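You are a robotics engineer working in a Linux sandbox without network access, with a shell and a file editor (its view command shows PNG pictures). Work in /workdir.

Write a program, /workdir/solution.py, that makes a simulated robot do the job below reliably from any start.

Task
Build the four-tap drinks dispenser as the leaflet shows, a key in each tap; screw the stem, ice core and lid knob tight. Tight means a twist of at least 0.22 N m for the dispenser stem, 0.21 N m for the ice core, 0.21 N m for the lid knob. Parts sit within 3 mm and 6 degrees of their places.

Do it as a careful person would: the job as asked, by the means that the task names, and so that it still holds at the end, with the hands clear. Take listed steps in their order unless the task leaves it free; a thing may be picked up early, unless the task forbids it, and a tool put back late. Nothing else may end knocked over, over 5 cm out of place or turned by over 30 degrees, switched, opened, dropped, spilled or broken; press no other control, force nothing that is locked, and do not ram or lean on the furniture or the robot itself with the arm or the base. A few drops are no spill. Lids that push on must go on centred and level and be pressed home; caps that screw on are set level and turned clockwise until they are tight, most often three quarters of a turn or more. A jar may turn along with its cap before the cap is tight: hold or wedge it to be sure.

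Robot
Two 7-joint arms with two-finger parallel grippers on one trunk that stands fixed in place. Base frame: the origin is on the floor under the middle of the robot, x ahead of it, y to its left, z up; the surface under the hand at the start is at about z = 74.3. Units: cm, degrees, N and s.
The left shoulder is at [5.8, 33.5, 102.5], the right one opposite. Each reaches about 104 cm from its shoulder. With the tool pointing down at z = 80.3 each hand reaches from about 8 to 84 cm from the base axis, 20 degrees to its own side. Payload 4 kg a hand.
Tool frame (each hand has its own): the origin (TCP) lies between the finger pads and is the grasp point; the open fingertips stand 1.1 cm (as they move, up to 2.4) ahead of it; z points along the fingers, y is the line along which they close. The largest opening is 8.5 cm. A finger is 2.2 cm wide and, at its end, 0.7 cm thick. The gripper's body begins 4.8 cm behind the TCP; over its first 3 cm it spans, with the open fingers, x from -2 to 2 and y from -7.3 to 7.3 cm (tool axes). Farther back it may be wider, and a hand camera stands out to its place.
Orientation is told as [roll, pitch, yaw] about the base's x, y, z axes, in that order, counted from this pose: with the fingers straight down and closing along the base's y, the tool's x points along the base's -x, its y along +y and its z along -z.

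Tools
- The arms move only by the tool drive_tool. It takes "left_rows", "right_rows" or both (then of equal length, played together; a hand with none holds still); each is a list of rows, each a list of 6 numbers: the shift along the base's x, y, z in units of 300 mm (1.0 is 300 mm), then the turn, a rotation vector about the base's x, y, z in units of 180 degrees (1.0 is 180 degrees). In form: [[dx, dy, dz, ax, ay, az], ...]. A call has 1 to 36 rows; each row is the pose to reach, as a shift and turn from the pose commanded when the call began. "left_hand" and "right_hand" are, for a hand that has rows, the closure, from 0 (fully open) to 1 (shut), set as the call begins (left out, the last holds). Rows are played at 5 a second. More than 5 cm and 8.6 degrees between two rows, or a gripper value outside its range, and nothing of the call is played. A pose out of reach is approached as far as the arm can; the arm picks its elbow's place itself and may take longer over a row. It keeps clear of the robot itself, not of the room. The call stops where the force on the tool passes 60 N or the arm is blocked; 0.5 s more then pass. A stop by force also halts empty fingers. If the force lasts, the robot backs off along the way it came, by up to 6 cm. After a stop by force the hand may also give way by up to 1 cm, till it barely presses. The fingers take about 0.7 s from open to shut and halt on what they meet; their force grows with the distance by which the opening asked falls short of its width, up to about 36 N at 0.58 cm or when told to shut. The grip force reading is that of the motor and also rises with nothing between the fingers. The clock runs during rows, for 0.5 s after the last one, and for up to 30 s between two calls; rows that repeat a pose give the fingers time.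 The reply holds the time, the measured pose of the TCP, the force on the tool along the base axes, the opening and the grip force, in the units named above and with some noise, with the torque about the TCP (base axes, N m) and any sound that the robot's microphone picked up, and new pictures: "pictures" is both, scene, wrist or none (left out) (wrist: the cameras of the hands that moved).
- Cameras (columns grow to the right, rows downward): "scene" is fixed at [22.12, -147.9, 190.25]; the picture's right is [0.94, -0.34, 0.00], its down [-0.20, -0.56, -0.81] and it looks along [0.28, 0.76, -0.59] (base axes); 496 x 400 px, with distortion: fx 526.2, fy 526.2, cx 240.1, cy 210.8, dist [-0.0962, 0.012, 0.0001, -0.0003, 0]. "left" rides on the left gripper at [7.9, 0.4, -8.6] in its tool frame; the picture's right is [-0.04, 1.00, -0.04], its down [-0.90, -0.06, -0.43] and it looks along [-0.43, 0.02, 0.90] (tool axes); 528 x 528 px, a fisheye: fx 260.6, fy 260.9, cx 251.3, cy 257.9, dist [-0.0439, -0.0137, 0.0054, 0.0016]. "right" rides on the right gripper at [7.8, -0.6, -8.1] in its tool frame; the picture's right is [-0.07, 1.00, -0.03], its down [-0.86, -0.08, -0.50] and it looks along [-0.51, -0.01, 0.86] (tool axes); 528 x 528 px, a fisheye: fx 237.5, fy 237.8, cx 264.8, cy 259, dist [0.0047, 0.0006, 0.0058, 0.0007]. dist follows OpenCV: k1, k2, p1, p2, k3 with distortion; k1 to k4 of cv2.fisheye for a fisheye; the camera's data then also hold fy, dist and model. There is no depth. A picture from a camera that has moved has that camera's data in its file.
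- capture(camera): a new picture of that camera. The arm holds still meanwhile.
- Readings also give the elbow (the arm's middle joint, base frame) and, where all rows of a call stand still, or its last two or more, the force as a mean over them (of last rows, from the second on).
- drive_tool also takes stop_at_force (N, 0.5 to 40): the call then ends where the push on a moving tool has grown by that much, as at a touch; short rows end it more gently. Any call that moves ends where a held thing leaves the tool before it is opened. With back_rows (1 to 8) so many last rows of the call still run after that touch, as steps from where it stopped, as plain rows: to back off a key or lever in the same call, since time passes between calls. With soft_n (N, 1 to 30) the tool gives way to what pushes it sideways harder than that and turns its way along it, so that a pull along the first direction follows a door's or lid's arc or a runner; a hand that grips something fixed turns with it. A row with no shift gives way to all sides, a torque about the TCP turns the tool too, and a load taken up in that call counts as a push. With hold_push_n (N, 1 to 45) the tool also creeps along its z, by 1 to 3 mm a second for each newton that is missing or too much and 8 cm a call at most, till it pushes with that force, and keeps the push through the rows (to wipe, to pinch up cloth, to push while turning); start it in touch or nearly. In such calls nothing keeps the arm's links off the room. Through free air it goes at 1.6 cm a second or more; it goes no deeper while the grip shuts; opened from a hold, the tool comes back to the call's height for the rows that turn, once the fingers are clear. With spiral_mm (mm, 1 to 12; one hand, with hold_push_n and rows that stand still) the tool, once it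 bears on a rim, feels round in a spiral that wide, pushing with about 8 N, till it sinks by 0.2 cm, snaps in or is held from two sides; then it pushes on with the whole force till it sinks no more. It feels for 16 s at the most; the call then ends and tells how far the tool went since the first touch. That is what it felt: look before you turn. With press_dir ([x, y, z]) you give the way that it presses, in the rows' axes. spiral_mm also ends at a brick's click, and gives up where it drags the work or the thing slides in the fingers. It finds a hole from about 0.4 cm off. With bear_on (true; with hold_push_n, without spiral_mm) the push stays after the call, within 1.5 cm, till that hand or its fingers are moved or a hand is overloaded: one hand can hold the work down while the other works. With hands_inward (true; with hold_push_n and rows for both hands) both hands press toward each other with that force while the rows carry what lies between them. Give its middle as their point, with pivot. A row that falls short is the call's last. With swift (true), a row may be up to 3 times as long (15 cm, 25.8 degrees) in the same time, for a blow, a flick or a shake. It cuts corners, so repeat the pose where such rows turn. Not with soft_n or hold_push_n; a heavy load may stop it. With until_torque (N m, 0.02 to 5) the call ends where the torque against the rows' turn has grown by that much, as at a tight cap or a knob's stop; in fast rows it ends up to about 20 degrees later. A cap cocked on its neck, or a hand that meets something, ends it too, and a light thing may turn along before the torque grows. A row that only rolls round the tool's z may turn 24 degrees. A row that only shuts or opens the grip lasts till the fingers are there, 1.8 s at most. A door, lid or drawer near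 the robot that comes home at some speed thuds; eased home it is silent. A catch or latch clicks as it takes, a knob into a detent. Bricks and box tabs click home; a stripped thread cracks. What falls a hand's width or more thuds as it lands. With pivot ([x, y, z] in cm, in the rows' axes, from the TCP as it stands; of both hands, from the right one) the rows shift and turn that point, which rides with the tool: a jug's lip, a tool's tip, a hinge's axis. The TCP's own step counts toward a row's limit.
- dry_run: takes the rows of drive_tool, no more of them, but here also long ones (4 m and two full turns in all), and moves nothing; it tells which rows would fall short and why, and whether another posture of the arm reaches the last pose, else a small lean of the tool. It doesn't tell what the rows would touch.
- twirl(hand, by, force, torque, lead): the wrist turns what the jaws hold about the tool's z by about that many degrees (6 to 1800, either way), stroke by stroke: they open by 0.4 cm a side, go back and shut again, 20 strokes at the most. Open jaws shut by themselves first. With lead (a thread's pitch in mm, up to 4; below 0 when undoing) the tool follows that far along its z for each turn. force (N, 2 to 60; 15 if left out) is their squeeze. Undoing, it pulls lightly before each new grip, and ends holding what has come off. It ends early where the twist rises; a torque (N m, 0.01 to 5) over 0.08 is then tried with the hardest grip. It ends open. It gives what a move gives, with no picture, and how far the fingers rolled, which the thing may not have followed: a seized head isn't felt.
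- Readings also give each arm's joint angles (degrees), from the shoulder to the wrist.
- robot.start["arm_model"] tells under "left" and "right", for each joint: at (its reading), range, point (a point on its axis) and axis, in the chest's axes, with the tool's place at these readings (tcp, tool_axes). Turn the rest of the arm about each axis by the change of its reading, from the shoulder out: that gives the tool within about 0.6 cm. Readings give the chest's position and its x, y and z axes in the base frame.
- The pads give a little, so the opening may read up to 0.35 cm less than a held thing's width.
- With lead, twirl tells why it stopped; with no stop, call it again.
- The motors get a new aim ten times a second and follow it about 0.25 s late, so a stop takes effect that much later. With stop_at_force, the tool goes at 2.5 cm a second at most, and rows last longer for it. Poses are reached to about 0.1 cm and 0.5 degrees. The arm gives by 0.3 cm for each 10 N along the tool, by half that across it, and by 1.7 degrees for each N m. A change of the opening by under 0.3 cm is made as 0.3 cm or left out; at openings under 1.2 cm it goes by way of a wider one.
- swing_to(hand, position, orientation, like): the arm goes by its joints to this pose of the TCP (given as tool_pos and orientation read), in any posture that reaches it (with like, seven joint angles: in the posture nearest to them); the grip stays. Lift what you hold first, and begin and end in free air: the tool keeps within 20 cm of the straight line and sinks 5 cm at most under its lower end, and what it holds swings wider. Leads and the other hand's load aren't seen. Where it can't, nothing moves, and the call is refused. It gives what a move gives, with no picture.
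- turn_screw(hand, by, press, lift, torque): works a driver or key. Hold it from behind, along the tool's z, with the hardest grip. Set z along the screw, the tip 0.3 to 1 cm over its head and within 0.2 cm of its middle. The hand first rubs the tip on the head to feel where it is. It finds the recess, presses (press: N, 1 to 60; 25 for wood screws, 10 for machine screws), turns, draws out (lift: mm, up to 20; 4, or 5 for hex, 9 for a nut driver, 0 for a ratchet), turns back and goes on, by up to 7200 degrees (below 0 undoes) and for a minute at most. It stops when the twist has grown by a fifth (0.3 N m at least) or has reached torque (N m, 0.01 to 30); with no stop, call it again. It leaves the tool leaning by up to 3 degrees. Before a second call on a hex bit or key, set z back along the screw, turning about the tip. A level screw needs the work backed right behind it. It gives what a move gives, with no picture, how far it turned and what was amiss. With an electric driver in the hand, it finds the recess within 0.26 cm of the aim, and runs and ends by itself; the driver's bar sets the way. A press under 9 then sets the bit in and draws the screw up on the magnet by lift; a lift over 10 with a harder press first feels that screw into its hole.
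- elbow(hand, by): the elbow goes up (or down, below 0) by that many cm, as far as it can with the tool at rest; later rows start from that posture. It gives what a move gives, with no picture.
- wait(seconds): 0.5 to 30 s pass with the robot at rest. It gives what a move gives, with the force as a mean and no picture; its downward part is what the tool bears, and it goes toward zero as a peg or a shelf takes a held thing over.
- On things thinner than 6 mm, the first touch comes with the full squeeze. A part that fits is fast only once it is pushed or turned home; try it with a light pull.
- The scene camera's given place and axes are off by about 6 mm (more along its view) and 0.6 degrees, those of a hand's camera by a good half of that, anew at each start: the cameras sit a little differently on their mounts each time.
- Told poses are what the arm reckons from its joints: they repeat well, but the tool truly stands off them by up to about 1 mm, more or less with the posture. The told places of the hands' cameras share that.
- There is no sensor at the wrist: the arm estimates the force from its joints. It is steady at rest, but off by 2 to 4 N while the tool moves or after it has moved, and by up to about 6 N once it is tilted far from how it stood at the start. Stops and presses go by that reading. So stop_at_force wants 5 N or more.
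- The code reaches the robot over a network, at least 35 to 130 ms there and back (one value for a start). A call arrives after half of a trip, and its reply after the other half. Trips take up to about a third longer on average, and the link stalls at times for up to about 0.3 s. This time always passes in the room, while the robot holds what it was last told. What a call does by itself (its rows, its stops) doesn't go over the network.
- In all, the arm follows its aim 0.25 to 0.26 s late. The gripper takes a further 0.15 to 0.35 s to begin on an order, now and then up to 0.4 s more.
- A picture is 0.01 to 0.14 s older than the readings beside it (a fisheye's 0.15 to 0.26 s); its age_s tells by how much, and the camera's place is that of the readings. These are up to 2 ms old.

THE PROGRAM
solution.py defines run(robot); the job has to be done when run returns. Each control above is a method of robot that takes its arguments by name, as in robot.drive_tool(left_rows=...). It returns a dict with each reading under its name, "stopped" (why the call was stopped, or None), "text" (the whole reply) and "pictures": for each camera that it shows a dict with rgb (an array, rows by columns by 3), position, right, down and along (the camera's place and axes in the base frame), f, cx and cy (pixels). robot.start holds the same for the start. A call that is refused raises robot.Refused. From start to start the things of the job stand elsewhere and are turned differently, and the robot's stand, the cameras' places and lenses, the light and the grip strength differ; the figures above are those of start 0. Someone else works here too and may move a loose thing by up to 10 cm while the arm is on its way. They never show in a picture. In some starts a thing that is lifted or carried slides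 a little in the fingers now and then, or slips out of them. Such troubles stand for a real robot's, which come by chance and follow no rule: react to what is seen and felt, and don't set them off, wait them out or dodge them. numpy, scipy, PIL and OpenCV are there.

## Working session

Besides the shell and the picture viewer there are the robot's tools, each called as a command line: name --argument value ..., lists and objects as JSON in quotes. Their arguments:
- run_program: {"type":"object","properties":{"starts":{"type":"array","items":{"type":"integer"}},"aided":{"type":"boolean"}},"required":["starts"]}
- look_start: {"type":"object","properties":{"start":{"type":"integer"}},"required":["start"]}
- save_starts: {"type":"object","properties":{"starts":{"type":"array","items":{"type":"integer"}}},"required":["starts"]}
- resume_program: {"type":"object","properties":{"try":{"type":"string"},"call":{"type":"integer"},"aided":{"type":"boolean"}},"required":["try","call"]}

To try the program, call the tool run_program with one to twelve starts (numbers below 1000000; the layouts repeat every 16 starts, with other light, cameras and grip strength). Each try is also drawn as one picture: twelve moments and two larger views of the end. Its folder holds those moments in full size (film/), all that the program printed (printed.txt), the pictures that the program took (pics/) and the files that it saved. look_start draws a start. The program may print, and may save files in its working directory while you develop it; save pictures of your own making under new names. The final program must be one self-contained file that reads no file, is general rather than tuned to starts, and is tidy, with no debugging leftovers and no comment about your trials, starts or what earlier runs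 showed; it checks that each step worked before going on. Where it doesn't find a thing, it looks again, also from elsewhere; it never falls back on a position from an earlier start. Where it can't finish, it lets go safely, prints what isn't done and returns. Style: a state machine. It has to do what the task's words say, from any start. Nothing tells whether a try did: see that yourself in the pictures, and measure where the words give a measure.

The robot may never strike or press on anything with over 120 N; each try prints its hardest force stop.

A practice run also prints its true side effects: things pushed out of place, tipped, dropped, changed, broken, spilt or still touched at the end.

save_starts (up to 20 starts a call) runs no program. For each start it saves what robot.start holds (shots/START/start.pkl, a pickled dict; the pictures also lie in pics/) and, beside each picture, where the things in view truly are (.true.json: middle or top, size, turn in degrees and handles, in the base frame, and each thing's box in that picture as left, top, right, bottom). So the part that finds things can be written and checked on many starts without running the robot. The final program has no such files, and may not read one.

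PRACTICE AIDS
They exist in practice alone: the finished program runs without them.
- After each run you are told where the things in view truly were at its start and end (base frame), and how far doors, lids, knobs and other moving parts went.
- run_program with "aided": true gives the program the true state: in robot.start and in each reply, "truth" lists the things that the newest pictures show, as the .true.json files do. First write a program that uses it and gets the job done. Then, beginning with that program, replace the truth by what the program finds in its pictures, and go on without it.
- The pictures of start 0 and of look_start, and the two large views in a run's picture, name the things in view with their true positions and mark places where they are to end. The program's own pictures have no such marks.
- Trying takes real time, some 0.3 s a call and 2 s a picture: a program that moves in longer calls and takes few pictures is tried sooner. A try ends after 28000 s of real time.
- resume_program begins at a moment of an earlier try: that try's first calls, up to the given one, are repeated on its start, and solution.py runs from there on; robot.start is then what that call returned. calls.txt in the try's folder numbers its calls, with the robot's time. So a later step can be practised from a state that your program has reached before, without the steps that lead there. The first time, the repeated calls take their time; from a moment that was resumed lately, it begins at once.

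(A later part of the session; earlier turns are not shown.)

```bash
cd /workdir/runs && for r in 027_start23 042_start40 044_start34; do echo == $r; grep -n -B5 -A1 thud $r/log.txt | sed -E 's/ q\[.* (-?[0-9]+)\]/ q\1/; s/stopped in row ([0-9]+).*grew by the amount asked[^{]*/STOP\1 /' | cut -c1-200 | tail -16; done; grep -l thud */log.txt | wc -l
```

```text
== 027_start23
357-   c242 t710.8 r 4  [57.96 -60.95 97.32] [0.0 -0.1 64.4] F[-0.5 -0.8 -0.1] T[0.13 0.01 0.12] g4.44/0.0 q-93  
358-   c243 t715.5 r 13  [58.02 -61.09 97.35] [0.2 -0.1 -52.9] F[0.7 -2.1 -0.2] T[0.4 0.22 0.28] g4.44/0.1 q128  
359-   c244 t716.4 r 1  [58.03 -61.05 97.35] [0.2 -0.1 -53.2] F[0.6 -2.2 0.2] T[0.36 0.2 0.26] g4.4/0.0 q128  
360-   c245 t718.8 r 6  [58.06 -61.02 97.36] [0.2 -0.2 -53.2] F[2.2 -1.0 0.5] T[0.33 0.09 0.22] g3.0/42.6 q128  
361-   c246 t721.7 r 28 {'hold_push_n': 5 'until_torque': 0.3} [57.89 -61.12 97.26] [0.1 0.3 -117.7] F[1.4 0.2 1.1] T[0.22 0.15 -0.1] g3.0/43.2 q68 STOP8 
362:   c247 t723.3 r 5  [57.89 -61.04 97.25] [0.0 0.4 -126.3] F[-0.3 0.8 0.3] T[0.15 0.03 0.04] g3.0/42.8 q60  {'heard': 'thud'}
363-   c248 t725.1 r 4  [57.88 -61.14 97.24] [-0.1 0.4 -126.3] F[-0.7 -1.6 0.3] T[0.25 0.12 0.13] g4.4/0.0 q61  
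--
368-   c253 t733.9 r 5  [57.95 -60.92 97.22] [-0.1 -0.1 -68.5] F[0.1 -2.3 -0.5] T[0.27 0.1 0.4] g3.0/42.5 q114  
369-   c254 t735.8 r 4  [57.95 -60.92 97.23] [-0.1 -0.1 -69.2] F[0.0 -2.0 -0.3] T[0.37 0.18 0.1] g4.4/0.0 q113  
370-   c255 t736.9 r 2  [57.98 -60.95 97.22] [-0.1 -0.1 -54.1] F[-0.6 -1.5 1.4] T[0.1 0.02 0.23] g4.4/0.1 q126  
371-   c256 t737.6 r 1  [57.97 -60.95 97.22] [-0.1 -0.1 -54.3] F[-0.6 -1.5 1.4] T[0.1 0.01 0.22] g4.4/0.0 q126  
372-   c257 t740.0 r 6  [57.97 -60.95 97.23] [-0.1 -0.1 -54.3] F[-0.5 -1.5 1.5] T[0.12 0.0 0.21] g3.0/43.1 q126  
373:   c258 t741.6 r 5  [58.04 -61.1 97.25] [0.1 -0.2 -63.3] F[3.8 -4.6 1.8] T[0.18 0.35 0.12] g3.04/43.0 q118  {'heard': 'thud'}
374-   c259 t743.8 r 4  [58.05 -61.1 97.25] [0.1 -0.1 -63.3] F[1.1 -1.3 1.6] T[0.14 0.34 0.1] g4.4/0.1 q118  
== 042_start40
294-   c201 t626.3 r 28 {'hold_push_n': 5 'until_torque': 0.3} [56.99 2.04 96.53] [0.0 0.4 93.9] F[-0.7 -2.4 4.0] T[0.03 0.05 0.05] g3.12/44.0 q-121  
295-   c202 t628.6 r 4  [56.99 2.03 96.53] [0.0 0.4 93.9] F[0.0 0.1 0.4] T[0.13 -0.04 0.1] g4.51/0.1 q-121  
296-   c203 t634.0 r 14  [56.9 2.16 96.21] [0.0 -0.2 5.3] F[-0.5 1.1 -0.2] T[0.04 -0.07 0.17] g4.51/0.0 q128  
297-   c204 t634.9 r 1  [56.92 1.98 96.58] [0.0 -0.3 5.1] F[0.8 1.7 -0.5] T[-0.17 0.29 0.19] g4.51/0.1 q128  
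298-   c205 t638.1 r 6  [56.9 2.01 96.47] [0.0 0.3 5.1] F[-1.7 4.1 -1.1] T[-0.31 0.12 0.03] g3.12/43.6 q129  
299:   c206 t639.6 r 28 {'hold_push_n': 5 'until_torque': 0.3} [56.88 1.92 96.34] [-0.4 0.3 -16.3] F[-2.8 -0.4 -0.2] T[-0.34 0.06 -0.02] g3.08/43.6 q109 STOP3 {'heard': 'thud'}
300-   c207 t641.3 r 5  [56.9 1.9 96.35] [-0.2 0.3 -24.4] F[-1.5 -0.8 1.2] T[-0.32 0.0 0.39] g3.08/43.8 q101  
== 044_start34
281-   c195 t577.1 r 4  [66.08 -26.84 95.91] [-0.2 0.1 68.1] F[-0.3 1.0 1.3] T[-0.02 -0.12 0.19] g4.35/0.1 q-117  
282-   c196 t582.3 r 14  [66.1 -26.78 95.91] [0.4 -0.4 -24.5] F[0.2 1.4 1.3] T[0.12 -0.23 0.17] g4.35/0.1 q123  
283-   c197 t583.1 r 1  [66.12 -26.88 95.87] [-0.2 -0.2 -24.6] F[0.4 1.7 1.2] T[-0.05 -0.13 0.13] g4.35/0.0 q123  
284-   c198 t585.5 r 6  [66.14 -26.83 95.87] [-0.1 -0.2 -24.6] F[1.2 3.0 1.5] T[-0.03 -0.17 0.05] g2.96/40.9 q123  
285-   c199 t592.3 r 28 {'hold_push_n': 5 'until_torque': 0.3} [66.11 -26.84 95.82] [0.0 0.2 -155.3] F[0.0 2.0 1.1] T[-0.04 -0.15 -0.13] g2.96/41.0 q3 STOP15 
286:   c200 t594.0 r 5  [66.15 -26.86 95.81] [0.2 0.2 -163.9] F[-0.5 1.5 1.1] T[-0.11 -0.3 0.23] g2.96/40.7 q-5  {'heard': 'thud'}
287-   c201 t595.8 r 4  [66.15 -26.86 95.82] [0.2 0.2 -163.9] F[-0.7 1.4 1.0] T[-0.1 -0.31 0.2] g4.35/0.0 q-5  
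--
292-   c206 t605.5 r 5  [66.13 -26.84 95.85] [0.1 0.2 -37.2] F[0.2 -0.5 1.2] T[0.25 -0.09 0.56] g2.96/40.7 q113  
293-   c207 t607.3 r 4  [66.13 -26.84 95.85] [0.1 0.1 -37.7] F[0.0 0.0 1.0] T[0.22 -0.09 0.26] g4.35/0.0 q112  
294-   c208 t608.4 r 2  [66.2 -26.84 95.86] [0.2 0.2 -22.5] F[-0.7 0.5 0.4] T[0.1 -0.15 0.15] g4.35/0.1 q126  
295-   c209 t609.2 r 1  [66.18 -26.84 95.81] [0.1 0.2 -22.7] F[-0.6 0.5 0.7] T[0.08 -0.2 0.13] g4.35/0.1 q126  
296-   c210 t611.6 r 6  [66.16 -26.85 95.89] [0.2 -0.2 -22.7] F[1.5 -1.6 1.7] T[0.26 -0.34 0.24] g2.96/40.6 q126  
297:   c211 t613.2 r 5  [66.28 -26.98 95.91] [0.2 -0.5 -31.9] F[4.3 -1.7 1.4] T[-0.04 -0.2 0.21] g2.92/40.8 q117  {'heard': 'thud'}
298-   c212 t615.5 r 4  [66.29 -26.98 95.91] [0.1 -0.5 -31.9] F[-0.4 0.6 1.3] T[0.0 -0.06 0.07] g4.35/0.1 q117  
16
```

```bash
cd /workdir/dev && cat x_screw.py mkx.sh; cat xbase.py | head -60; cat t_j4.py | head -40
```

```text
def run(robot):
    np.set_printoptions(precision=2,suppress=True,linewidth=200)
    import pickle
    robot.start['arm_model']=pickle.load(open('/workdir/shots/0/start.pkl','rb'))['arm_model'] if 'arm_model' not in robot.start else robot.start['arm_model']
    body=Body(robot); log=open('log.txt','w',buffering=1); arm=body.arms[1]
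    def T(tag):
        t=[t for t in robot.capture(camera='right')['truth'] if t['name'] in('dispenser stem','drip grid')]
        print(tag,arm.pose[:3,3],'F',arm.read('ft_force'),'Tz',arm.read('ft_torque')[2],'q7',arm.read('joint angles')[6],[(x['centre'],x['yaw'],x['tilt']) for x in t][::-1],file=log); return t
    c=np.array(T('start')[-1]['centre']); arm.ask_gap(0)
    for k in range(5):
        P=arm.aim; arm.follow([shifted(P,z*UP) for z in (.2,.4,.6,.6)]); T(' pull'); arm.follow([shifted(P,z*UP) for z in (.4,.2,0,0)])
        arm.follow([turned(arm.aim,-a*UP,c) for a in np.linspace(0,40,7)],hold_push_n=5); T(40*k+40)
    arm.ask_gap(5.5); arm.stay(8); T('open')
    for k in range(2): arm.follow(rolled(arm.aim,-200)); T('back')
#!/bin/sh
cd /workdir/dev; ./build.sh dev; cat xbase.py $1 >> ../solution.py

class X:
    def __init__(s, robot, side=1):
        robot.start.setdefault('arm_model',{k:{'point':[0,[5.8,y,0]]} for k,y in(('left',33.5),('right',-33.5))})
        _ST['rng']=0; _ST['drops']=[]
        s.body=Body(robot); s.arm=s.body.arms[side]; s.arm.closure=1; s.last={}; s.T={}
    def see(s):
        """sum of key turns since last time, ring on stem turn, number of keys"""
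        T=s.body.reply.get('truth') if s.body.reply.get('pictures') else s.body.robot.capture(camera='scene')['truth']
        s.T.update({t['name']:t for t in T}); ring=s.T['tap ring']; a=n=0
        for t in T:
            if t['name']=='tap key' and t['centre'][2]>ring['centre'][2]:
                k=round((bearing(np.array(t['centre'])-ring['centre'])-ring['yaw'])/90)%4; y=t['yaw']-ring['yaw']
                a+=abs(wrap(y-s.last.get(k,y))); s.last[k]=y; n+=1
        y=ring['yaw']-s.T['dispenser stem']['yaw']; r=wrap(y-s.last.get('r',y)); s.last['r']=y
        return int(a),int(r),n
    @property
    def rel(s): return int(wrap(s.T['ice core']['yaw']-s.T['dispenser stem']['yaw']))
    def tell(s, tag):
        a=s.see(); _log(f"X {tag}: keys {a} rel {s.rel} stem {s.T['dispenser stem']['yaw']:.0f} foot {s.T['dispenser foot']['yaw']:.0f} t {s.body.reply['time_s']} Tz {s.arm.read('ft_torque')[2]} g {s.arm.gap}/{s.arm.read('grasp_force')} roll {s.arm.roll:.0f} z {s.arm.pose[2,3]:.2f}"); return a
from lab import *
def keys(s):
    T=s['truth'] or []; r=[t for t in T if t['name']=='tap ring']
    if not r: return {}
    return {int(round((bearing(np.subtract(t['centre'],r[0]['centre']))-r[0]['yaw'])/90))%4:round(float(wrap(t['yaw']-r[0]['yaw'],90))) for t in T if t['name']=='tap key' and t['centre'][2]>r[0]['centre'][2]}
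out=[]
for d in sorted(glob.glob(f'/workdir/runs/{sys.argv[1]}_*')):
    run=os.path.basename(d)
    try: P=pk(run)
    except Exception: continue
    a=[k for k,s in enumerate(P) if s['kind']=='strainer' and s['state']=='aim' and keys(s)]
    b=[k for k,s in enumerate(P) if s['kind']=='knob' and s['state']=='check' and keys(s) and s['goal'][2,3]>s['z']+3]
    if a and b:
        A,B=keys(P[a[-1]]),keys(P[b[-1]]); out.append(f"{run[:3]}_{run[9:]}:{max(abs(B[k]-A[k]) for k in B if k in A)}/{max(abs(v) for v in B.values())}")
print(*out)
```

```bash
cd /workdir/dev && cat t_j2.py t_j3.py t_jolt.py | cut -c1-260; for i in 5 6 7 8 9; do echo "--- exp$i"; head -30 exp$i.py | cut -c1-200; done
```

```text
from lab import *
for run in '044_start34 044_start49 042_start40 042_start38 027_start23 027_start19 027_start18 022_start3 042_start35 042_start36 042_start42 044_start51 044_start58'.split():
    P=pk(run); n=[k for k,s in enumerate(P) if s['kind']=='ice core' and s['state']=='check' and s['goal'][2,3]>s['z']+3][0]
    def y(R,k):
        for s in R:
            for t in s['truth'] or []:
                if NAMES.get(t['name'])==k: return t
    A={k:y(P[n-1::-1],k) for k in('drip pan','stem','tap ring','seal','globe','ice core')}; B={k:y(P[n:],k) for k in A}
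    print(run[:3],run[9:],*[f"{k[-4:]} {wrap(B[k]['yaw']-A[k]['yaw']):.0f}" for k in list(A)[:-1]],'tilt',A['globe']['tilt'],'ecc',np.subtract(A['globe']['centre'],A['stem']['centre'])[:2],np.subtract(B['globe']['centre'],B['stem']['centre'])[:2],'core-globe',
from lab import *
import re
# per run: true yaws after the core is tight, heights, and the early stops
for d in sorted(glob.glob(f'/workdir/runs/{sys.argv[1]}_*')):
    run=os.path.basename(d)
    try: P=pk(run)
    except Exception: continue
    n=[k for k,s in enumerate(P) if s['kind']=='ice core' and s['state']=='check' and s['goal'][2,3]>s['z']+3]
    if not n or not P[n[0]]['truth']: continue
    A={t['name']:t for t in P[n[0]-1]['truth']}; B={t['name']:t for t in P[n[0]]['truth']}
    def keys(s):
        T=s['truth'] or []; r=[t for t in T if t['name']=='tap ring']
        if not r: return {}
        return {int(round((bearing(np.subtract(t['centre'],r[0]['centre']))-r[0]['yaw'])/90))%4:round(float(wrap(t['yaw']-r[0]['yaw'],90))) for t in T if t['name']=='tap key' and t['centre'][2]>r[0]['centre'][2]}
    a,b=keys(P[n[0]-1]),keys(P[n[0]]); j=sum(abs(b[k]-a.get(k,0)) for k in b)
    dy=lambda k: f"{wrap(B[k]['yaw']-A[k]['yaw']):5.0f}" if k in A and k in B else '    ?'
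    rel=lambda p,q: f"{wrap(B[p]['yaw']-B[q]['yaw']):5.0f}" if p in B and q in B else '    ?'
    print(run[:3],f'{run[9:]:>3}',f"size {P[-1]['size']:.3f} jolt {j:3d} turn foot",dy('dispenser foot'),'stem',dy('dispenser stem'),'ring',dy('tap ring'),'seal',dy('rubber seal'),'globe',dy('glass globe'),'| core-stem',rel('ice core','dispenser stem'),'core-g
from lab import *
import re
for d in sorted(glob.glob(f'/workdir/runs/{sys.argv[1]}_*')):
    run=os.path.basename(d)
    try: L=open(d+'/log.txt').read().split('\n'); P=pk(run)
    except Exception: continue
    i=[k for k,l in enumerate(L) if l.startswith('PLAN ice core') and 'seat' in l]
    if not i: continue
    out=[]; prev=None
    for l in L[i[-1]+1:]:
        if 'KEYS' in l or l.startswith('PLAN'): break
        m=re.search(r'\[([^\]]*)\] \[([^\]]*)\] F\[([^\]]*)\] T\[([^\]]*)\].* (-?\d+)\]',l)
        if not m: continue
        if 'until_torque' in l: out.append(f"{abs(int(m[5])-int(prev[5]))}({float(m[1].split()[2])-float(prev[1].split()[2]):+.2f})")
        prev=m
    def keys(s):
        T=s['truth'] or []; r=[t for t in T if t['name']=='tap ring']
        if not r: return None
        return {int(round((bearing(np.subtract(t['centre'],r[0]['centre']))-r[0]['yaw'])/90))%4:round(float(wrap(t['yaw']-r[0]['yaw'],90))) for t in T if t['name']=='tap key' and t['centre'][2]>r[0]['centre'][2]}
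    n=[k for k,s in enumerate(P) if s['kind']=='ice core' and s['state']=='check' and s['goal'][2,3]>s['z']+3]
    if not n: continue
    a=next((keys(s) for s in P[n[0]-1::-1] if keys(s)),{}); b=keys(P[n[0]]) or {}
    print(run[:3],run[9:],[b[k]-a.get(k,0) for k in b],' '.join(out[-int(sys.argv[2]) if len(sys.argv)>2 else -3:]))
--- exp5
import numpy as np
def run(robot):
    f=open('log.txt','w'); last={}; st={}
    def ch(r):
        T=r['truth']; ring=[t for t in T if t['name']=='tap ring'][0]; s=0; n=0
        for t in T:
            if t['name']=='dispenser stem': st['s']=t['yaw']
            if t['name']=='ice core': st['y']=t['yaw']
            if t['name']=='tap key' and t['centre'][2]>85:
                d=np.array(t['centre'])-ring['centre']; k=round((np.degrees(np.arctan2(d[1],d[0]))-ring['yaw'])/90)%4; y=t['yaw']-ring['yaw']; n+=1
                s+=abs((y-last.get(k,y)+180)%360-180); last[k]=y
        return f"{s:.0f}"
    def roll(a,step,**k):
        n=max(1,int(np.ceil(abs(a)/step))); return robot.drive_tool(right_rows=[[0,0,0,0,0,-a*(i+1)/n/180] for i in range(n)],**k)
    def hand(c,n=6,**k): return robot.drive_tool(right_rows=[[0]*6]*n,right_hand=c,**k)
    P=dict(pictures='scene')
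    to=lambda y:(st['y']-y+180)%360-180
    roll(100,10,hold_push_n=5); hand(0.48); roll(-100,20); ch(hand(1.0,**P))
    V={'fast pull':(22,.4),'slow pull':(6,.4),'fast none':(22,0),'slow none':(6,0),'crawl none':(2.1,0),'fast push':(22,-.4),'slow push':(6,-.4)}
    R={n:[] for n in V}; F={}
    def up(z): return robot.drive_tool(right_rows=[[0,0,z/30,0,0,0]]*2)
    for rep in range(12):
        for name,(step,z) in V.items():
            F[name]=up(z)['right_ft_force'][2]
            for rel in (-40,25):
                y=st['s']+rel; a=ch(roll(to(y),max(step,abs(to(y))/35),**P)); e=to(y)
                R[name].append((' ' if rel<0 else ',')+('' if int(a)<4 else a)+(f'/{e:.0f}' if abs(e)>4 else ''))
            up(-z)
        open('log.txt','w').write('\n'.join(f"{n} {F[n]}: {''.join(v)}" for n,v in R.items())+f" stem {st['s']}")
--- exp6

def run(robot):
    import pickle
    robot.start.setdefault('arm_model',{s:{'point':[0,[5.8,y,0]]} for s,y in(('left',33.5),('right',-33.5))})
    body=Body(robot); arm=body.arms[1]; arm.closure=1; last={}; st={}
    def ch():
        T=body.reply['truth']; ring=[t for t in T if t['name']=='tap ring'][0]; s=0
        for t in T:
            st[t['name']]=t
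            if t['name']=='tap key' and t['centre'][2]>85:
                k=round((bearing(np.array(t['centre'])-ring['centre'])-ring['yaw'])/90)%4; y=t['yaw']-ring['yaw']
                s+=abs(wrap(y-last.get(k,y))); last[k]=y
        return s
    to=lambda rel:wrap(st['ice core']['yaw']-st['dispenser stem']['yaw']-rel)
    P=dict(pictures='scene')
    arm.follow(rolled(arm.aim,100,10),hold_push_n=5); arm.ask_gap(4.4); arm.stay(5,**P); ch()
    home=np.r_[st['ice core']['centre'][:2],arm.pose[2,3]]+[0,-.08,0]
    at=lambda z:frame(home+z*UP,tool_axes(yaw_and_tilt(arm.aim)[0]))
    arm.follow([at(0)]+rolled(at(0),-100)); arm.follow([at(0)]*2); arm.ask_gap(0); arm.stay(6,**P); ch(); home[2]=arm.pose[2,3]-.03
    V={'fast pull':(22,.3),'slow pull':(6,.3),'fast none':(22,0),'slow none':(6,0),'fast push':(22,-.3),'slow push':(6,-.3)}
    R={n:[] for n in V}; F={}
    for rep in range(14):
        for name,(step,z) in V.items():
            for rel in (-40,25):
                arm.follow([at(z)]*2+rolled(at(z),to(rel),step),**P); a=ch(); e=to(rel); F[name]=arm.read('ft_force')[2]
                R[name].append((' ' if rel<0 else ',')+('' if a<4 else f'{a:.0f}')+(f'/{e:.0f}' if abs(e)>4 else ''))
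                if abs(e)>40: return
        open('log.txt','w').write('\n'.join(f"{n} {F[n]}: {''.join(v)}" for n,v in R.items())+f" stem {st['dispenser stem']['yaw']}")
--- exp7

def run(robot):
    import pickle
    robot.start.setdefault('arm_model',{s:{'point':[0,[5.8,y,0]]} for s,y in(('left',33.5),('right',-33.5))})
    body=Body(robot); arm=body.arms[1]; arm.closure=1; last={}; st={}
    def ch():
        T=body.reply['truth']; ring=[t for t in T if t['name']=='tap ring'][0]; s=0
        for t in T:
            st[t['name']]=t
            if t['name']=='tap key' and t['centre'][2]>85:
                k=round((bearing(np.array(t['centre'])-ring['centre'])-ring['yaw'])/90)%4; y=t['yaw']-ring['yaw']
                s+=abs(wrap(y-last.get(k,y))); last[k]=y
        return s
    to=lambda rel:wrap(st['ice core']['yaw']-st['dispenser stem']['yaw']-rel)
    P=dict(pictures='scene')
    arm.follow(rolled(arm.aim,100,10),hold_push_n=5); home=arm.pose[:3,3].copy(); z0=home[2]
    at=lambda z:frame(home+z*UP,tool_axes(yaw_and_tilt(arm.aim)[0]))
    def regrip(gap=0):
        arm.ask_gap(4.4); arm.stay(5,**P); ch(); home[:]=np.r_[st['ice core']['centre'][:2],z0]+[0,-.06,0]
        arm.follow([at(0)]+rolled(at(0),arm.roll-60)); arm.follow([at(0)]*2); arm.ask_gap(gap); arm.stay(6,**P); ch(); home[2]=arm.pose[2,3]-.03
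    V={'fast pull':(22,.25),'slow pull':(6,.25),'fast none':(22,0),'slow none':(6,0),'crawl':(1.5,0),'fast push':(22,-.3),'slow push':(6,-.3),'light':(6,0)}
    R={n:[] for n in V}; F={}
    for rep in range(20):
        regrip()
        for name,(step,z) in V.items():
            if name=='light': regrip(2.85)
            bad=0
            for rel in (-40,15):
                arm.follow([at(z)]*2+rolled(at(z),to(rel),step if rel<0 else 22),**P); a=ch(); e=to(rel); F[name]=arm.read('ft_force')[2]
                R[name].append((' ' if rel<0 else ',')+('' if a<4 else f'{a:.0f}')+(f'/{e:.0f}' if abs(e)>5 else '')); bad+=abs(e)>5
--- exp8
def run(robot):
    x=X(robot); arm=x.arm; x.tell('start'); home=np.r_[60.98,-12.82,arm.pose[2,3]]
    def regrip(gap=0, roll=140):
        arm.ask_gap(4.5); arm.stay(4); c=frame([*home[:2],arm.pose[2,3]],tool_axes(yaw_and_tilt(arm.pose)[0])); b=rolled(c,arm.roll-roll)
        arm.follow([c]+b); arm.follow(b[-1:]); arm.ask_gap(gap); arm.stay(6)
    try: arm.follow(rolled(arm.aim,140,71),swift=True); x.tell('swift70')
    except Setback as e: _log('X',e); arm.follow(rolled(arm.aim,140,25),swift=True); x.tell('swift25')
    regrip(3.0); x.tell('light')
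    arm.follow(rolled(arm.aim,270,23.5),hold_push_n=5); x.tell('fast slip')
    arm.ask_gap(4.5); arm.stay(4); x.tell('open')
    regrip(0,-60); arm.follow(rolled(arm.aim,-130,23.5)); x.tell('back')
    x.body.call('twirl',hand='right',by=360,lead=1.75,torque=0.3); _log('X',x.body.reply['text'][:600].replace('\n',' | ')); arm.aim=arm.pose; x.tell('twirl')
    regrip(0,-60); arm.follow(rolled(arm.aim,-130,23.5)); x.tell('back')
    x.body.call('twirl',hand='right',by=360,lead=1.75,force=5); _log('X',x.body.reply['stopped']); arm.aim=arm.pose; x.tell('twirl')
--- exp9
def run(robot):
    x=X(robot); arm=x.arm; x.see(); home=np.r_[60.98,-12.82,arm.pose[2,3]-0.1]; P=dict(pictures='scene')
    def regrip(gap=0, roll=140, dz=0):
        arm.ask_gap(4.5); arm.stay(4); c=frame(home+dz*UP,tool_axes(yaw_and_tilt(arm.pose)[0])); b=rolled(c,arm.roll-roll)
        arm.follow([c]+b); arm.follow(b[-1:]); arm.ask_gap(gap); arm.stay(6)
    def led(angle,step): r=rolled(arm.aim,angle,step); return [shifted(p,-0.175*angle/360*(i+1)/len(r)*UP) for i,p in enumerate(r)]
    def slow():
        if arm.follow(rolled(arm.aim,190,10),hold_push_n=5,until_torque=0.3,**P): return
    def fast(): arm.follow(led(190,23.9),until_torque=0.3,**P)
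    def twirl(): x.body.call('twirl',hand='right',by=360,lead=1.75,torque=0.3); arm.aim=arm.pose
    def light(): regrip(3.0,60,0.05); arm.follow(led(190,23.9),**P)
    arm.follow(rolled(arm.aim,140,23)); regrip(0,60,0.05)
    for rep in range(26):
        for f in (slow,fast,twirl,light):
            try:
                f(); x.tell(f.__name__)
                regrip(0,-60); arm.follow(led(-np.clip(wrap(165-x.rel-130)+130,5,200),23.9),**P); n=x.tell('back')[2]
            except Setback as e: _log('X !',e); regrip(0,60); x.see()
        if n==0: break
```

```bash
cd /workdir/dev && cat src/30_shapes.py src/40_fit.py
```

```text
# ---------------------------------------------------------------- shapes

class Lathe:
    """A turned solid: a closed profile of (radius, height), and its sharp circles."""

    def __init__(self, profile, circles=(), at=np.eye(4), outline=True):
        self.profile = np.array(profile + profile[:1], float)
        self.circles, self.at, self.back = circles, at, np.linalg.inv(at)
        self.outline = outline

    def edges(self, eye):
        """Points on the circles and the outline as seen from the eye, with their tangents."""
        eye = place(self.back, eye)
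        points, tangents = [], []
        for r, z in self.circles:
            a = np.linspace(0, 2 * np.pi, int(16 + 12 * r), endpoint=False)
            points.append(np.c_[r * np.cos(a), r * np.sin(a), np.full_like(a, z)])
            tangents.append(np.c_[-np.sin(a), np.cos(a), 0 * a])
        for start, end in zip(self.profile, self.profile[1:]):
            dr, dz = unit(end - start)
            if dz < 0.3 or not self.outline:
                continue
            n = math.ceil(np.linalg.norm(end - start) / 0.2)
            r, z = (start + (end - start) * ((np.arange(n) + 0.5) / n)[:, None]).T
            cosine = (dz * r - dr * (z - eye[2])) / (dz * math.hypot(*eye[:2]) + 1e-9)
            r, z, cosine = (v[np.abs(cosine) < 0.8] for v in (r, z, cosine))
            for sign in (-1, 1):
                a = math.atan2(eye[1], eye[0]) + sign * np.arccos(cosine)
                points.append(np.c_[r * np.cos(a), r * np.sin(a), z])
                tangents.append(np.c_[dr * np.cos(a), dr * np.sin(a), np.full_like(a, dz)])
        return place(self.at, np.vstack(points)), np.vstack(tangents) @ self.at[:3, :3].T

    def hides(self, points, eye):
        """Which points have this solid between them and the eye."""
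        p = place(self.back, points)[:, None]
        d = unit(place(self.back, eye) - p)
        start, step = self.profile[:-1], np.diff(self.profile, axis=0)
        a, b = step[:, 1], -step[:, 0]
        level, slope = a * start[:, 0] + b * (start[:, 1] - p[..., 2]), -b * d[..., 2]
        qa = a * a * (d[..., :2] ** 2).sum(-1) - slope ** 2 + 1e-12
        qb = a * a * (p[..., :2] * d[..., :2]).sum(-1) - level * slope
        qc = a * a * (p[..., :2] ** 2).sum(-1) - level ** 2
        hidden = np.zeros(len(points), bool)
        for sign in (-1, 1):
            t = (sign * np.sqrt(np.maximum(qb * qb - qa * qc, 0)) - qb) / qa
            q = p + t[..., None] * d
            rz = np.stack([np.hypot(q[..., 0], q[..., 1]), q[..., 2]], -1) - start
            along = np.clip((rz * step).sum(-1) / ((step ** 2).sum(-1) + 1e-12), 0, 1)
            hidden |= ((np.linalg.norm(rz - along[..., None] * step, axis=-1) < 1e-3) & (t > 0.03)).any(1)
        return hidden

    def skin(self):
        """Points spread over the surface."""
        points = []
        for start, end in zip(self.profile, self.profile[1:]):
            for r, z in np.linspace(start, end, math.ceil(np.linalg.norm(end - start) / 1.8), endpoint=False):
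                a = np.linspace(0, 2 * np.pi, 4 * math.ceil(0.3 + r), endpoint=False)
                points.append(np.c_[r * np.cos(a), r * np.sin(a), np.full_like(a, z)])
        return place(self.at, np.vstack(points))

    def discs(self):
        """Rows of middle, axis and radius for discs that together span the solid."""
        return [np.r_[place(self.at, z * UP), self.at[:3, 2], r] for start, end in zip(self.profile, self.profile[1:])
                for r, z in np.linspace(start, end, 1 + int(abs(end[1] - start[1])), endpoint=False)]


class Box:
    """A box about the z axis, given by its half length, half width, bottom, top and the radius of its edges."""

    def __init__(self, x, y, bottom, top, rounding=0.0):
        self.middle = UP * (bottom + top) / 2
        self.half, self.rounding = np.array([x, y, (top - bottom) / 2]), rounding

    def edges(self, eye):
        points, tangents = [np.zeros((0, 3))], [np.zeros((0, 3))]
        eye, core, axes = eye - self.middle, self.half - self.rounding, np.eye(3)
        for i, sj, sk in product(range(3), (-1, 1), (-1, 1)):
            j, k = (i + 1) % 3, (i + 2) % 3
            if (sj * eye[j] > self.half[j]) != (sk * eye[k] > self.half[k]):
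                along = np.linspace(0.2 - self.half[i], self.half[i] - 0.2, int(9 * math.sqrt(self.half[i])))
                outward = sj * axes[j] + sk * axes[k]
                normal = unit(np.cross(axes[i], eye - outward * core))
                middle = self.middle + outward * core + self.rounding * normal * np.sign(normal @ outward)
                points.append(middle + np.outer(along, axes[i]))
                tangents.append(np.tile(axes[i], (len(along), 1)))
        return np.vstack(points), np.vstack(tangents)

    def hides(self, points, eye):
        d = unit(eye - points) + 1e-9
        ends = np.stack([(self.middle + s * (self.half - self.rounding - 0.02) - points) / d for s in (-1, 1)])
        return ends.max(0).min(1) > np.maximum(ends.min(0).max(1), 0)

    def skin(self):
        return self.middle + np.array(list(product(*[np.linspace(-h, h, 2 + int(h)) for h in self.half])))

    def discs(self):
        x, y, z = self.half
        return [np.r_[self.middle + [along, 0, height], UP, 1.1 * y]
                for along in np.linspace(0.6 * y - x, x - 0.6 * y, 2 + int(x)) for height in (-z, z)]


class Blade(Box):
    """A box with a rounded top along which the light lies in streaks."""

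    def edges(self, eye):
        points, tangents = super().edges(eye)
        streaks = self.middle + self.half * list(product(np.linspace(-0.8, 0.8, 12), np.linspace(-0.7, 0.7, 4), [1]))
        return np.vstack([points, streaks]), np.vstack([tangents, np.tile([1, 0, 0], (len(streaks), 1))])


class Shape:
    """A part's form at its nominal size: origin under its middle, z along its axis.

    It looks the same in so many folds about its axis (0: it is round), and after
    a fall it may rest at about these leans, tipped about its x axis, the likeliest first.
    """

    def __init__(self, tint, *solids, folds=0, leans=(12, 24, 36, 48)):
        self.tint, self.solids, self.folds, self.leans = tint, solids, folds, leans
        self.discs = np.vstack([solid.discs() for solid in solids])
        self.skin = np.vstack([solid.skin() for solid in solids])
        self.radius = float(np.hypot(self.skin[:, 0], self.skin[:, 1]).max())
        self.height = float(self.skin[:, 2].max())
        self.turns = min(15.0, math.degrees(0.5 / self.radius))

    def edges(self, eye):
        points, tangents = (np.vstack(v) for v in zip(*[solid.edges(eye) for solid in self.solids]))
        shown = ~self.hides(points, eye)
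        return points[shown], tangents[shown]

    def hides(self, points, eye):
        return np.any([solid.hides(points, eye) for solid in self.solids], axis=0) & (self.tint != GLASS)


# Colours as the logarithms of red over green, of green over blue, and of green.
BRASS, STEEL, BLACK = (0.14, 0.65, 4.9), (0.0, 0.15, 4.8), (0.03, 0.1, 4.15)
RUBBER, GLASS, WOOD = (0.85, 0.2, 4.4), (-0.12, 0.18, 4.8), (0.17, 0.4, 4.95)

LYING = (90, 55, 74, 106)
TAP_RADIUS, TAP_FLOOR = 6.85, 1.9
TAPS = [frame(TAP_RADIUS * heading(a), turn(UP * a)) for a in (0, 90, 180, 270)]
KEY_SHANK = Lathe([(0, 0), (0.46, 0), (0.46, 1.8), (0.72, 1.8), (0.72, 2.0), (0, 2.0)], [(0.46, 0), (0.72, 2.0)])

SHAPES = {
    "foot": Shape(BRASS, Lathe(
        [(0, 0), (6.5, 0), (6.5, 0.8), (6.0, 1.4), (1.13, 1.55), (1.13, 3.9), (0.95, 4.05), (0.4, 4.05), (0.4, 5.4),
         (0, 5.4)], [(6.5, 0), (6.5, 0.8), (1.13, 1.55), (0.95, 4.05), (0.4, 5.4)])),
    "drip pan": Shape(STEEL, Lathe(
        [(1.22, 0), (8.1, 0), (8.4, 1.5), (8.1, 1.5), (7.8, 0.3), (1.22, 0.3)], [(8.4, 1.5), (8.1, 1.5), (1.22, 0.3)])),
    "drip grid": Shape(BLACK, Lathe(
        [(1.25, 0), (7.6, 0), (7.6, 1.15), (1.8, 1.15), (1.8, 2.3), (1.25, 2.3)],
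        [(7.6, 1.15), (1.8, 2.3), (1.25, 2.3)])),
    "stem": Shape(BRASS, Lathe(
        [(0, 0), (1.58, 0), (1.58, 0.6), (1.25, 1.5), (1.5, 3.0), (1.5, 5.2), (1.25, 6.1), (1.68, 6.8), (1.68, 7.35),
         (0.45, 7.35), (0.45, 11.6), (0, 11.6)], [(1.58, 0), (1.68, 7.35), (0.42, 11.6)]), leans=LYING),
    "tap ring": Shape(
        STEEL, Lathe([(0.54, 1.8), (2.43, 1.8), (2.43, 3.6), (0.54, 3.6)], [(2.43, 3.6), (0.54, 3.6)]),
        *[Lathe([(0, 0), (0.35, 0), (0.35, 1.3), (0.92, 1.5), (0.92, 3.6), (0.57, 3.6), (0.57, 1.9), (0, 1.9)],
                [(0.92, 3.6), (0.57, 3.6)], tap, outline=False) for tap in TAPS],
        *[Lathe([(0, 0.9), (0.35, 0.9), (0.35, 4.4), (0, 4.4)], (), tap @ frame(2.7 * UP, turn([0, -90, 0])))
          for tap in TAPS], folds=4, leans=(12, 26)),
    "tap": Shape(STEEL, Lathe([(0.57, 1.9), (0.92, 1.9), (0.92, 3.6), (0.57, 3.6)], [(0.92, 3.6), (0.57, 3.6)],
                              outline=False)),
    "key": Shape(BLACK, Box(1.2, 0.33, 2.15, 3.55, 0.22), KEY_SHANK, folds=2, leans=(104, 81)),
    "key from above": Shape(BLACK, Blade(1.2, 0.33, 2.15, 3.58, 0.24), KEY_SHANK, folds=2),
    "seal": Shape(RUBBER, Lathe(
        [(0.54, 0), (2.28, 0), (2.28, 0.5), (0.54, 0.5)], [(2.28, 0), (2.28, 0.5), (0.54, 0.5)])),
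    "globe": Shape(GLASS, Lathe(
        [(0.54, 0), (4.8, 0), (4.8, 8.1), (4.45, 8.1), (4.45, 0.5), (0.54, 0.5)],
        [(4.8, 7.55), (4.8, 7.15), (4.45, 0.5), (0.54, 0.5)]), leans=(12, 24, 78, 90, 102)),
    "ice core": Shape(STEEL, Lathe(
        [(0, 0), (1.47, 0), (1.47, 9.25), (0.36, 9.25), (0.36, 11.9), (0, 11.9)],
        [(1.5, 0), (1.42, 9.25), (0.3, 11.9)]), leans=LYING),
    "strainer": Shape(BRASS, Lathe(
        [(1.63, 0), (4.1, 0), (4.1, 0.2), (2.03, 0.2), (2.03, 1.5), (1.63, 1.5)],
        [(4.1, 0.2), (2.03, 0.2), (2.03, 1.5), (1.63, 1.5)])),
    "lid": Shape(BRASS, Lathe(
        [(0.45, 0), (4.3, 0), (4.3, 0.6), (5.05, 0.6), (5.05, 0.9), (3.6, 1.8), (1.32, 2.5), (1.32, 3.7), (0.45, 3.7)],
        [(5.05, 0.9), (1.32, 2.5), (1.32, 3.7), (0.45, 3.7)])),
    "knob": Shape(BLACK, Lathe(
        [(0, 0), (1.08, 0), (1.08, 1.4), (1.5, 1.7), (1.5, 2.6), (1.1, 2.95), (0, 3.0)],
        [(1.08, 0), (1.5, 1.7), (1.5, 2.6)]), leans=(90, 76, 180)),
    "key block": Shape(WOOD, Box(8.5, 1.9, 0, 1.7), folds=2),
    "seal rest": Shape(WOOD, Lathe([(0, 0), (4.0, 0), (4.0, 1.1), (0, 1.1)])),
}
KEY_SLOTS = [(x, 0, 0.4) for x in (-6.4, -2.13, 2.13, 6.4)]


# ---------------------------------------------------------------- fitting shapes to pictures

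@dataclass(eq=False)
class Thing:
    """A part at its true size, where it is believed to be."""
    kind: str
    pose: np.ndarray
    size: float
    match: float = 0.0

    @property
    def shape(self):
        return SHAPES[self.kind]

    @property
    def at(self):
        return self.pose[:3, 3]

    @property
    def middle(self):
        return self.point(UP * self.shape.height / 2)

    @property
    def top(self):
        return self.point(UP * self.shape.height)

    @property
    def floor(self):
        """The height of its lowest point."""
        return self.point(self.shape.skin)[:, 2].min()

    @property
    def radius(self):
        """How far it reaches from its middle, seen from above."""
        return np.linalg.norm((self.point(self.shape.skin) - self.middle)[:, :2], axis=1).max()

    @property
    def certain(self):
        """Whether it matches the pictures too well to be something else."""
        faint = self.shape.tint == GLASS or (self.kind == "key" and lean(self.pose) > 45)
        return self.match > (0.31 if faint else 0.42)

    def point(self, local):
        return place(self.pose, np.asarray(local) * self.size)

    def local(self, points):
        return (points - self.at) @ self.pose[:3, :3] / self.size

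    def moved(self, pose):
        return Thing(self.kind, pose, self.size)

    def resting(self, spot):
        """The thing as it is turned, resting on a level with its middle over a spot of that level."""
        return self.moved(shifted(self.pose, spot - np.r_[self.middle[:2], self.floor]))

    def pillars(self):
        """Upright pillars (x, y, radius, top) that together enclose the thing."""
        discs = self.shape.discs
        middles, radii = self.point(discs[:, :3]), discs[:, 6] * self.size
        rise = np.linalg.norm(discs[:, 3:6] @ self.pose[:2, :3].T, axis=1)
        pillars = np.unique(np.c_[middles[:, :2], radii, middles[:, 2] + radii * rise].round(2), axis=0)
        step = pillars[:, None] - pillars
        encloses = (np.linalg.norm(step[..., :2], axis=-1) <= step[..., 2]) & (step[..., 3] >= 0)
        return pillars[encloses.sum(0) == 1]

    def edges(self, view, others=()):
        """The edge points that the view shows, and the picture's direction across each."""
        points, tangents = self.shape.edges(self.local(view.eye))
        points, tangents = self.point(points), tangents @ self.pose[:3, :3].T
        shown = view.sees(points)
        for other in others:
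            shown &= ~other.shape.hides(other.local(points), other.local(view.eye))
        points = points[shown]
        along = unit(view.project(points + 0.01 * tangents[shown]) - view.project(points))
        return points, along[:, ::-1] * [1, -1]


def edge_support(view, points, across):
    """For each edge point, from -1 to 1: has the picture an edge of that direction there?"""
    doubled = np.stack([across[:, 0] ** 2 - across[:, 1] ** 2, 2 * across[:, 0] * across[:, 1]], -1)
    return (sample(view.directions, view.project(points)) * doubled).sum(-1)


def match(thing, views, others=()):
    support = np.concatenate([edge_support(view, *thing.edges(view, others)) for view in views])
    return float(support.sum() / (len(support) + 10))


def best(fits):
    return max(fits, key=lambda fit: fit.match)


def shifts_within(reach, step, axes=np.eye(3)[:2]):
    steps = np.arange(-round(reach / step), round(reach / step) + 1) * step
    shifts = np.array(list(product(steps, repeat=len(axes)))) @ axes
    return shifts[np.linalg.norm(shifts, axis=1) <= reach + 1e-6]


def search(guesses, views, shifts, others=(), keep=1):
    """The guesses that match best, each moved by its best shift."""
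    found = []
    for guess in guesses:
        total, count = np.zeros(len(shifts)), 10
        for view in views:
            points, across = guess.edges(view, others)
            thin = slice(None, None, len(points) // 150 + 1)
            total += edge_support(view, points[thin] + shifts[:, None], across[thin]).sum(1)
            count += len(points[thin])
        found.append(guess.moved(shifted(guess.pose, shifts[total.argmax()])))
        found[-1].match = total.max() / count
    return sorted(found, key=lambda thing: -thing.match)[:keep]


def pixel_slopes(view, points):
    """How each point's pixel moves with its place: an array of 2 x 3 matrices."""
    return np.stack([view.project(points + 0.01 * e) - view.project(points) for e in np.eye(3)], -1) / 0.01


def motions(points, pivot, axes=np.eye(3)):
    """How points move per cm along, and per degree about, three axes: 3 x 6 matrices."""
    slides = np.broadcast_to(axes.T, (len(points), 3, 3))
    turns = np.stack([np.cross(axis, points - pivot) for axis in axes], -1)
    return np.concatenate([slides, np.radians(turns)], -1)


def edge_offsets(view, points, across, reach):
    """How many pixels off the nearest clear edge lies from each point, and how clear it is."""
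    steps = np.arange(-2 * reach - 1, 2 * reach + 1.1, 0.5)
    line = view.project(points)[:, None] + steps[:, None] * across[:, None]
    along = (across[:, ::-1] * [1, -1])[:, None]
    profile = sum(sample(view.smooth, line + k * along) for k in (-1.2, 0, 1.2)) / 3
    slope = np.linalg.norm(profile[:, 2:] - profile[:, :-2], axis=-1)
    before, here, after = slope[:, :-2], slope[:, 1:-1], slope[:, 2:]
    clear = here ** 2 / (here ** 2 + (view.grain + 1.5) ** 2)
    appeal = clear * here ** 0.4 * np.exp(-0.5 * (steps[2:-2] / reach) ** 2) * ((here >= before) & (here > after))
    peak = np.arange(len(points)), appeal.argmax(1)
    fine = 0.25 * (before - after)[peak] / np.minimum((before + after - 2 * here)[peak], -1e-6)
    return steps[2:-2][peak[1]] + np.clip(fine, -0.25, 0.25), clear[peak] * (appeal[peak] > 0)


def refine(thing, views, spread, others=(), axes=np.eye(3), pivot=None):
    """Move a thing onto the pictures' edges; spread tells how freely it may shift and turn."""
    pivot = thing.middle if pivot is None else pivot
    stiffness, moved = 1 / np.maximum(spread, 1e-4) ** 2, np.zeros(6)
    for reach in (2.0, 1.5, 1.0, 1.0):
        normal, pull = np.diag(stiffness), -stiffness * moved
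        for view in views:
            points, across = thing.edges(view, others)
            if len(points):
                offset, clear = edge_offsets(view, points, across, reach)
                rows = np.einsum("ni,nij,njk->nk", across, pixel_slopes(view, points), motions(points, pivot, axes))
                weight = clear / (1 + (offset / (0.6 * reach)) ** 2) ** 2
                normal, pull = normal + (rows.T * weight) @ rows, pull + (rows.T * weight) @ offset
        step = np.linalg.solve(normal, pull)
        moved += step
        thing = thing.moved(shifted(turned(thing.pose, step[3:] @ axes, pivot), step[:3] @ axes))
        pivot = pivot + step[:3] @ axes
    thing.match = match(thing, views, others)
    return thing


def settle(thing, views, reach, others=()):
    """The best fit of a resting thing within a level distance of where it is believed to be."""
    step = 1.3 * min(np.linalg.norm(view.eye - thing.middle) / view.focal[0] for view in views)
    turns = thing.shape.turns * np.array([0, -0.5, 0.5]) if thing.shape.folds else [0]
    guesses = [thing.moved(turned(thing.pose, UP * angle)) for angle in turns]
    found = search(guesses, views, shifts_within(reach, step), others)[0]
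    return refine(found, views, np.array([0.3, 0.3, 0, 0, 0, 3]), others)


def locate(thing, views, others=()):
    """The best fit, in several views at once, of a thing that may also be higher, lower or tipped."""
    found = search([thing], views, shifts_within(1.05, 0.15, np.eye(3)), others)[0]
    for _ in range(2):
        found = refine(found, views, np.array([0.5, 0.5, 0.5, 6, 6, 6]), others)
    return found


def level_or_cocked(lid, view):
    """The fit of a lid as it is given, unless the view shows clearly that one side rides on the rim."""
    guesses = [lid.moved(turned(lid.pose, 4 * heading(a), lid.at + 4.3 * heading(a - 90))) for a in range(0, 360, 30)]
    level, *cocked = [refine(guess, [view], np.array([0.2, 0.2, 0.3, 1, 1, 0]))
                      for guess in [lid] + search(guesses, [view], shifts_within(0.6, 0.07), keep=3)]
    return best(cocked) if best(cocked).match > level.match + 0.05 else lid


def refit_held(thing, view, pivot, play):
    """A held thing as it was, unless the view shows that it has slid down or swung about the pivot.

    The play tells how far it can do so, along and about: the pads, the closing line, the vertical.
    """
    closing, play = view.tool[:3, 1], np.array(play, float)
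    axes = np.array([unit(np.cross(closing, UP)), closing, UP])
    shares = np.array(list(product(*[np.linspace(-1, 1, 25) if free else [0] for free in play])))
    shares = shares[shares[:, 2] < 0.2]
    slides, swings = (shares * play)[:, :3] @ axes, (shares * play)[:, 3:] @ axes
    points, across = thing.edges(view)
    tried = pivot + slides[:, None] + (points - pivot) @ turn(-swings)
    n = np.argmax(edge_support(view, tried, across).mean(1) - 0.06 * np.linalg.norm(shares, axis=1))
    found = thing.moved(shifted(turned(thing.pose, swings[n], pivot), slides[n]))
    found = refine(found, [view], play / 10, (), axes, pivot + slides[n])
    doubt = min(0.01 + 0.3 * np.linalg.norm(shares[n]), 0.07)
    return found if found.match > match(thing, [view]) + doubt else thing


def best_views(thing, views, count):
    """The nearest views that show nearly all of a thing."""
    skin = thing.point(thing.shape.skin[::3])
    showing = [view for view in views if view.sees(skin).mean() > 0.85]
    return sorted(showing, key=lambda view: np.linalg.norm(view.eye - thing.middle))[:count]
```

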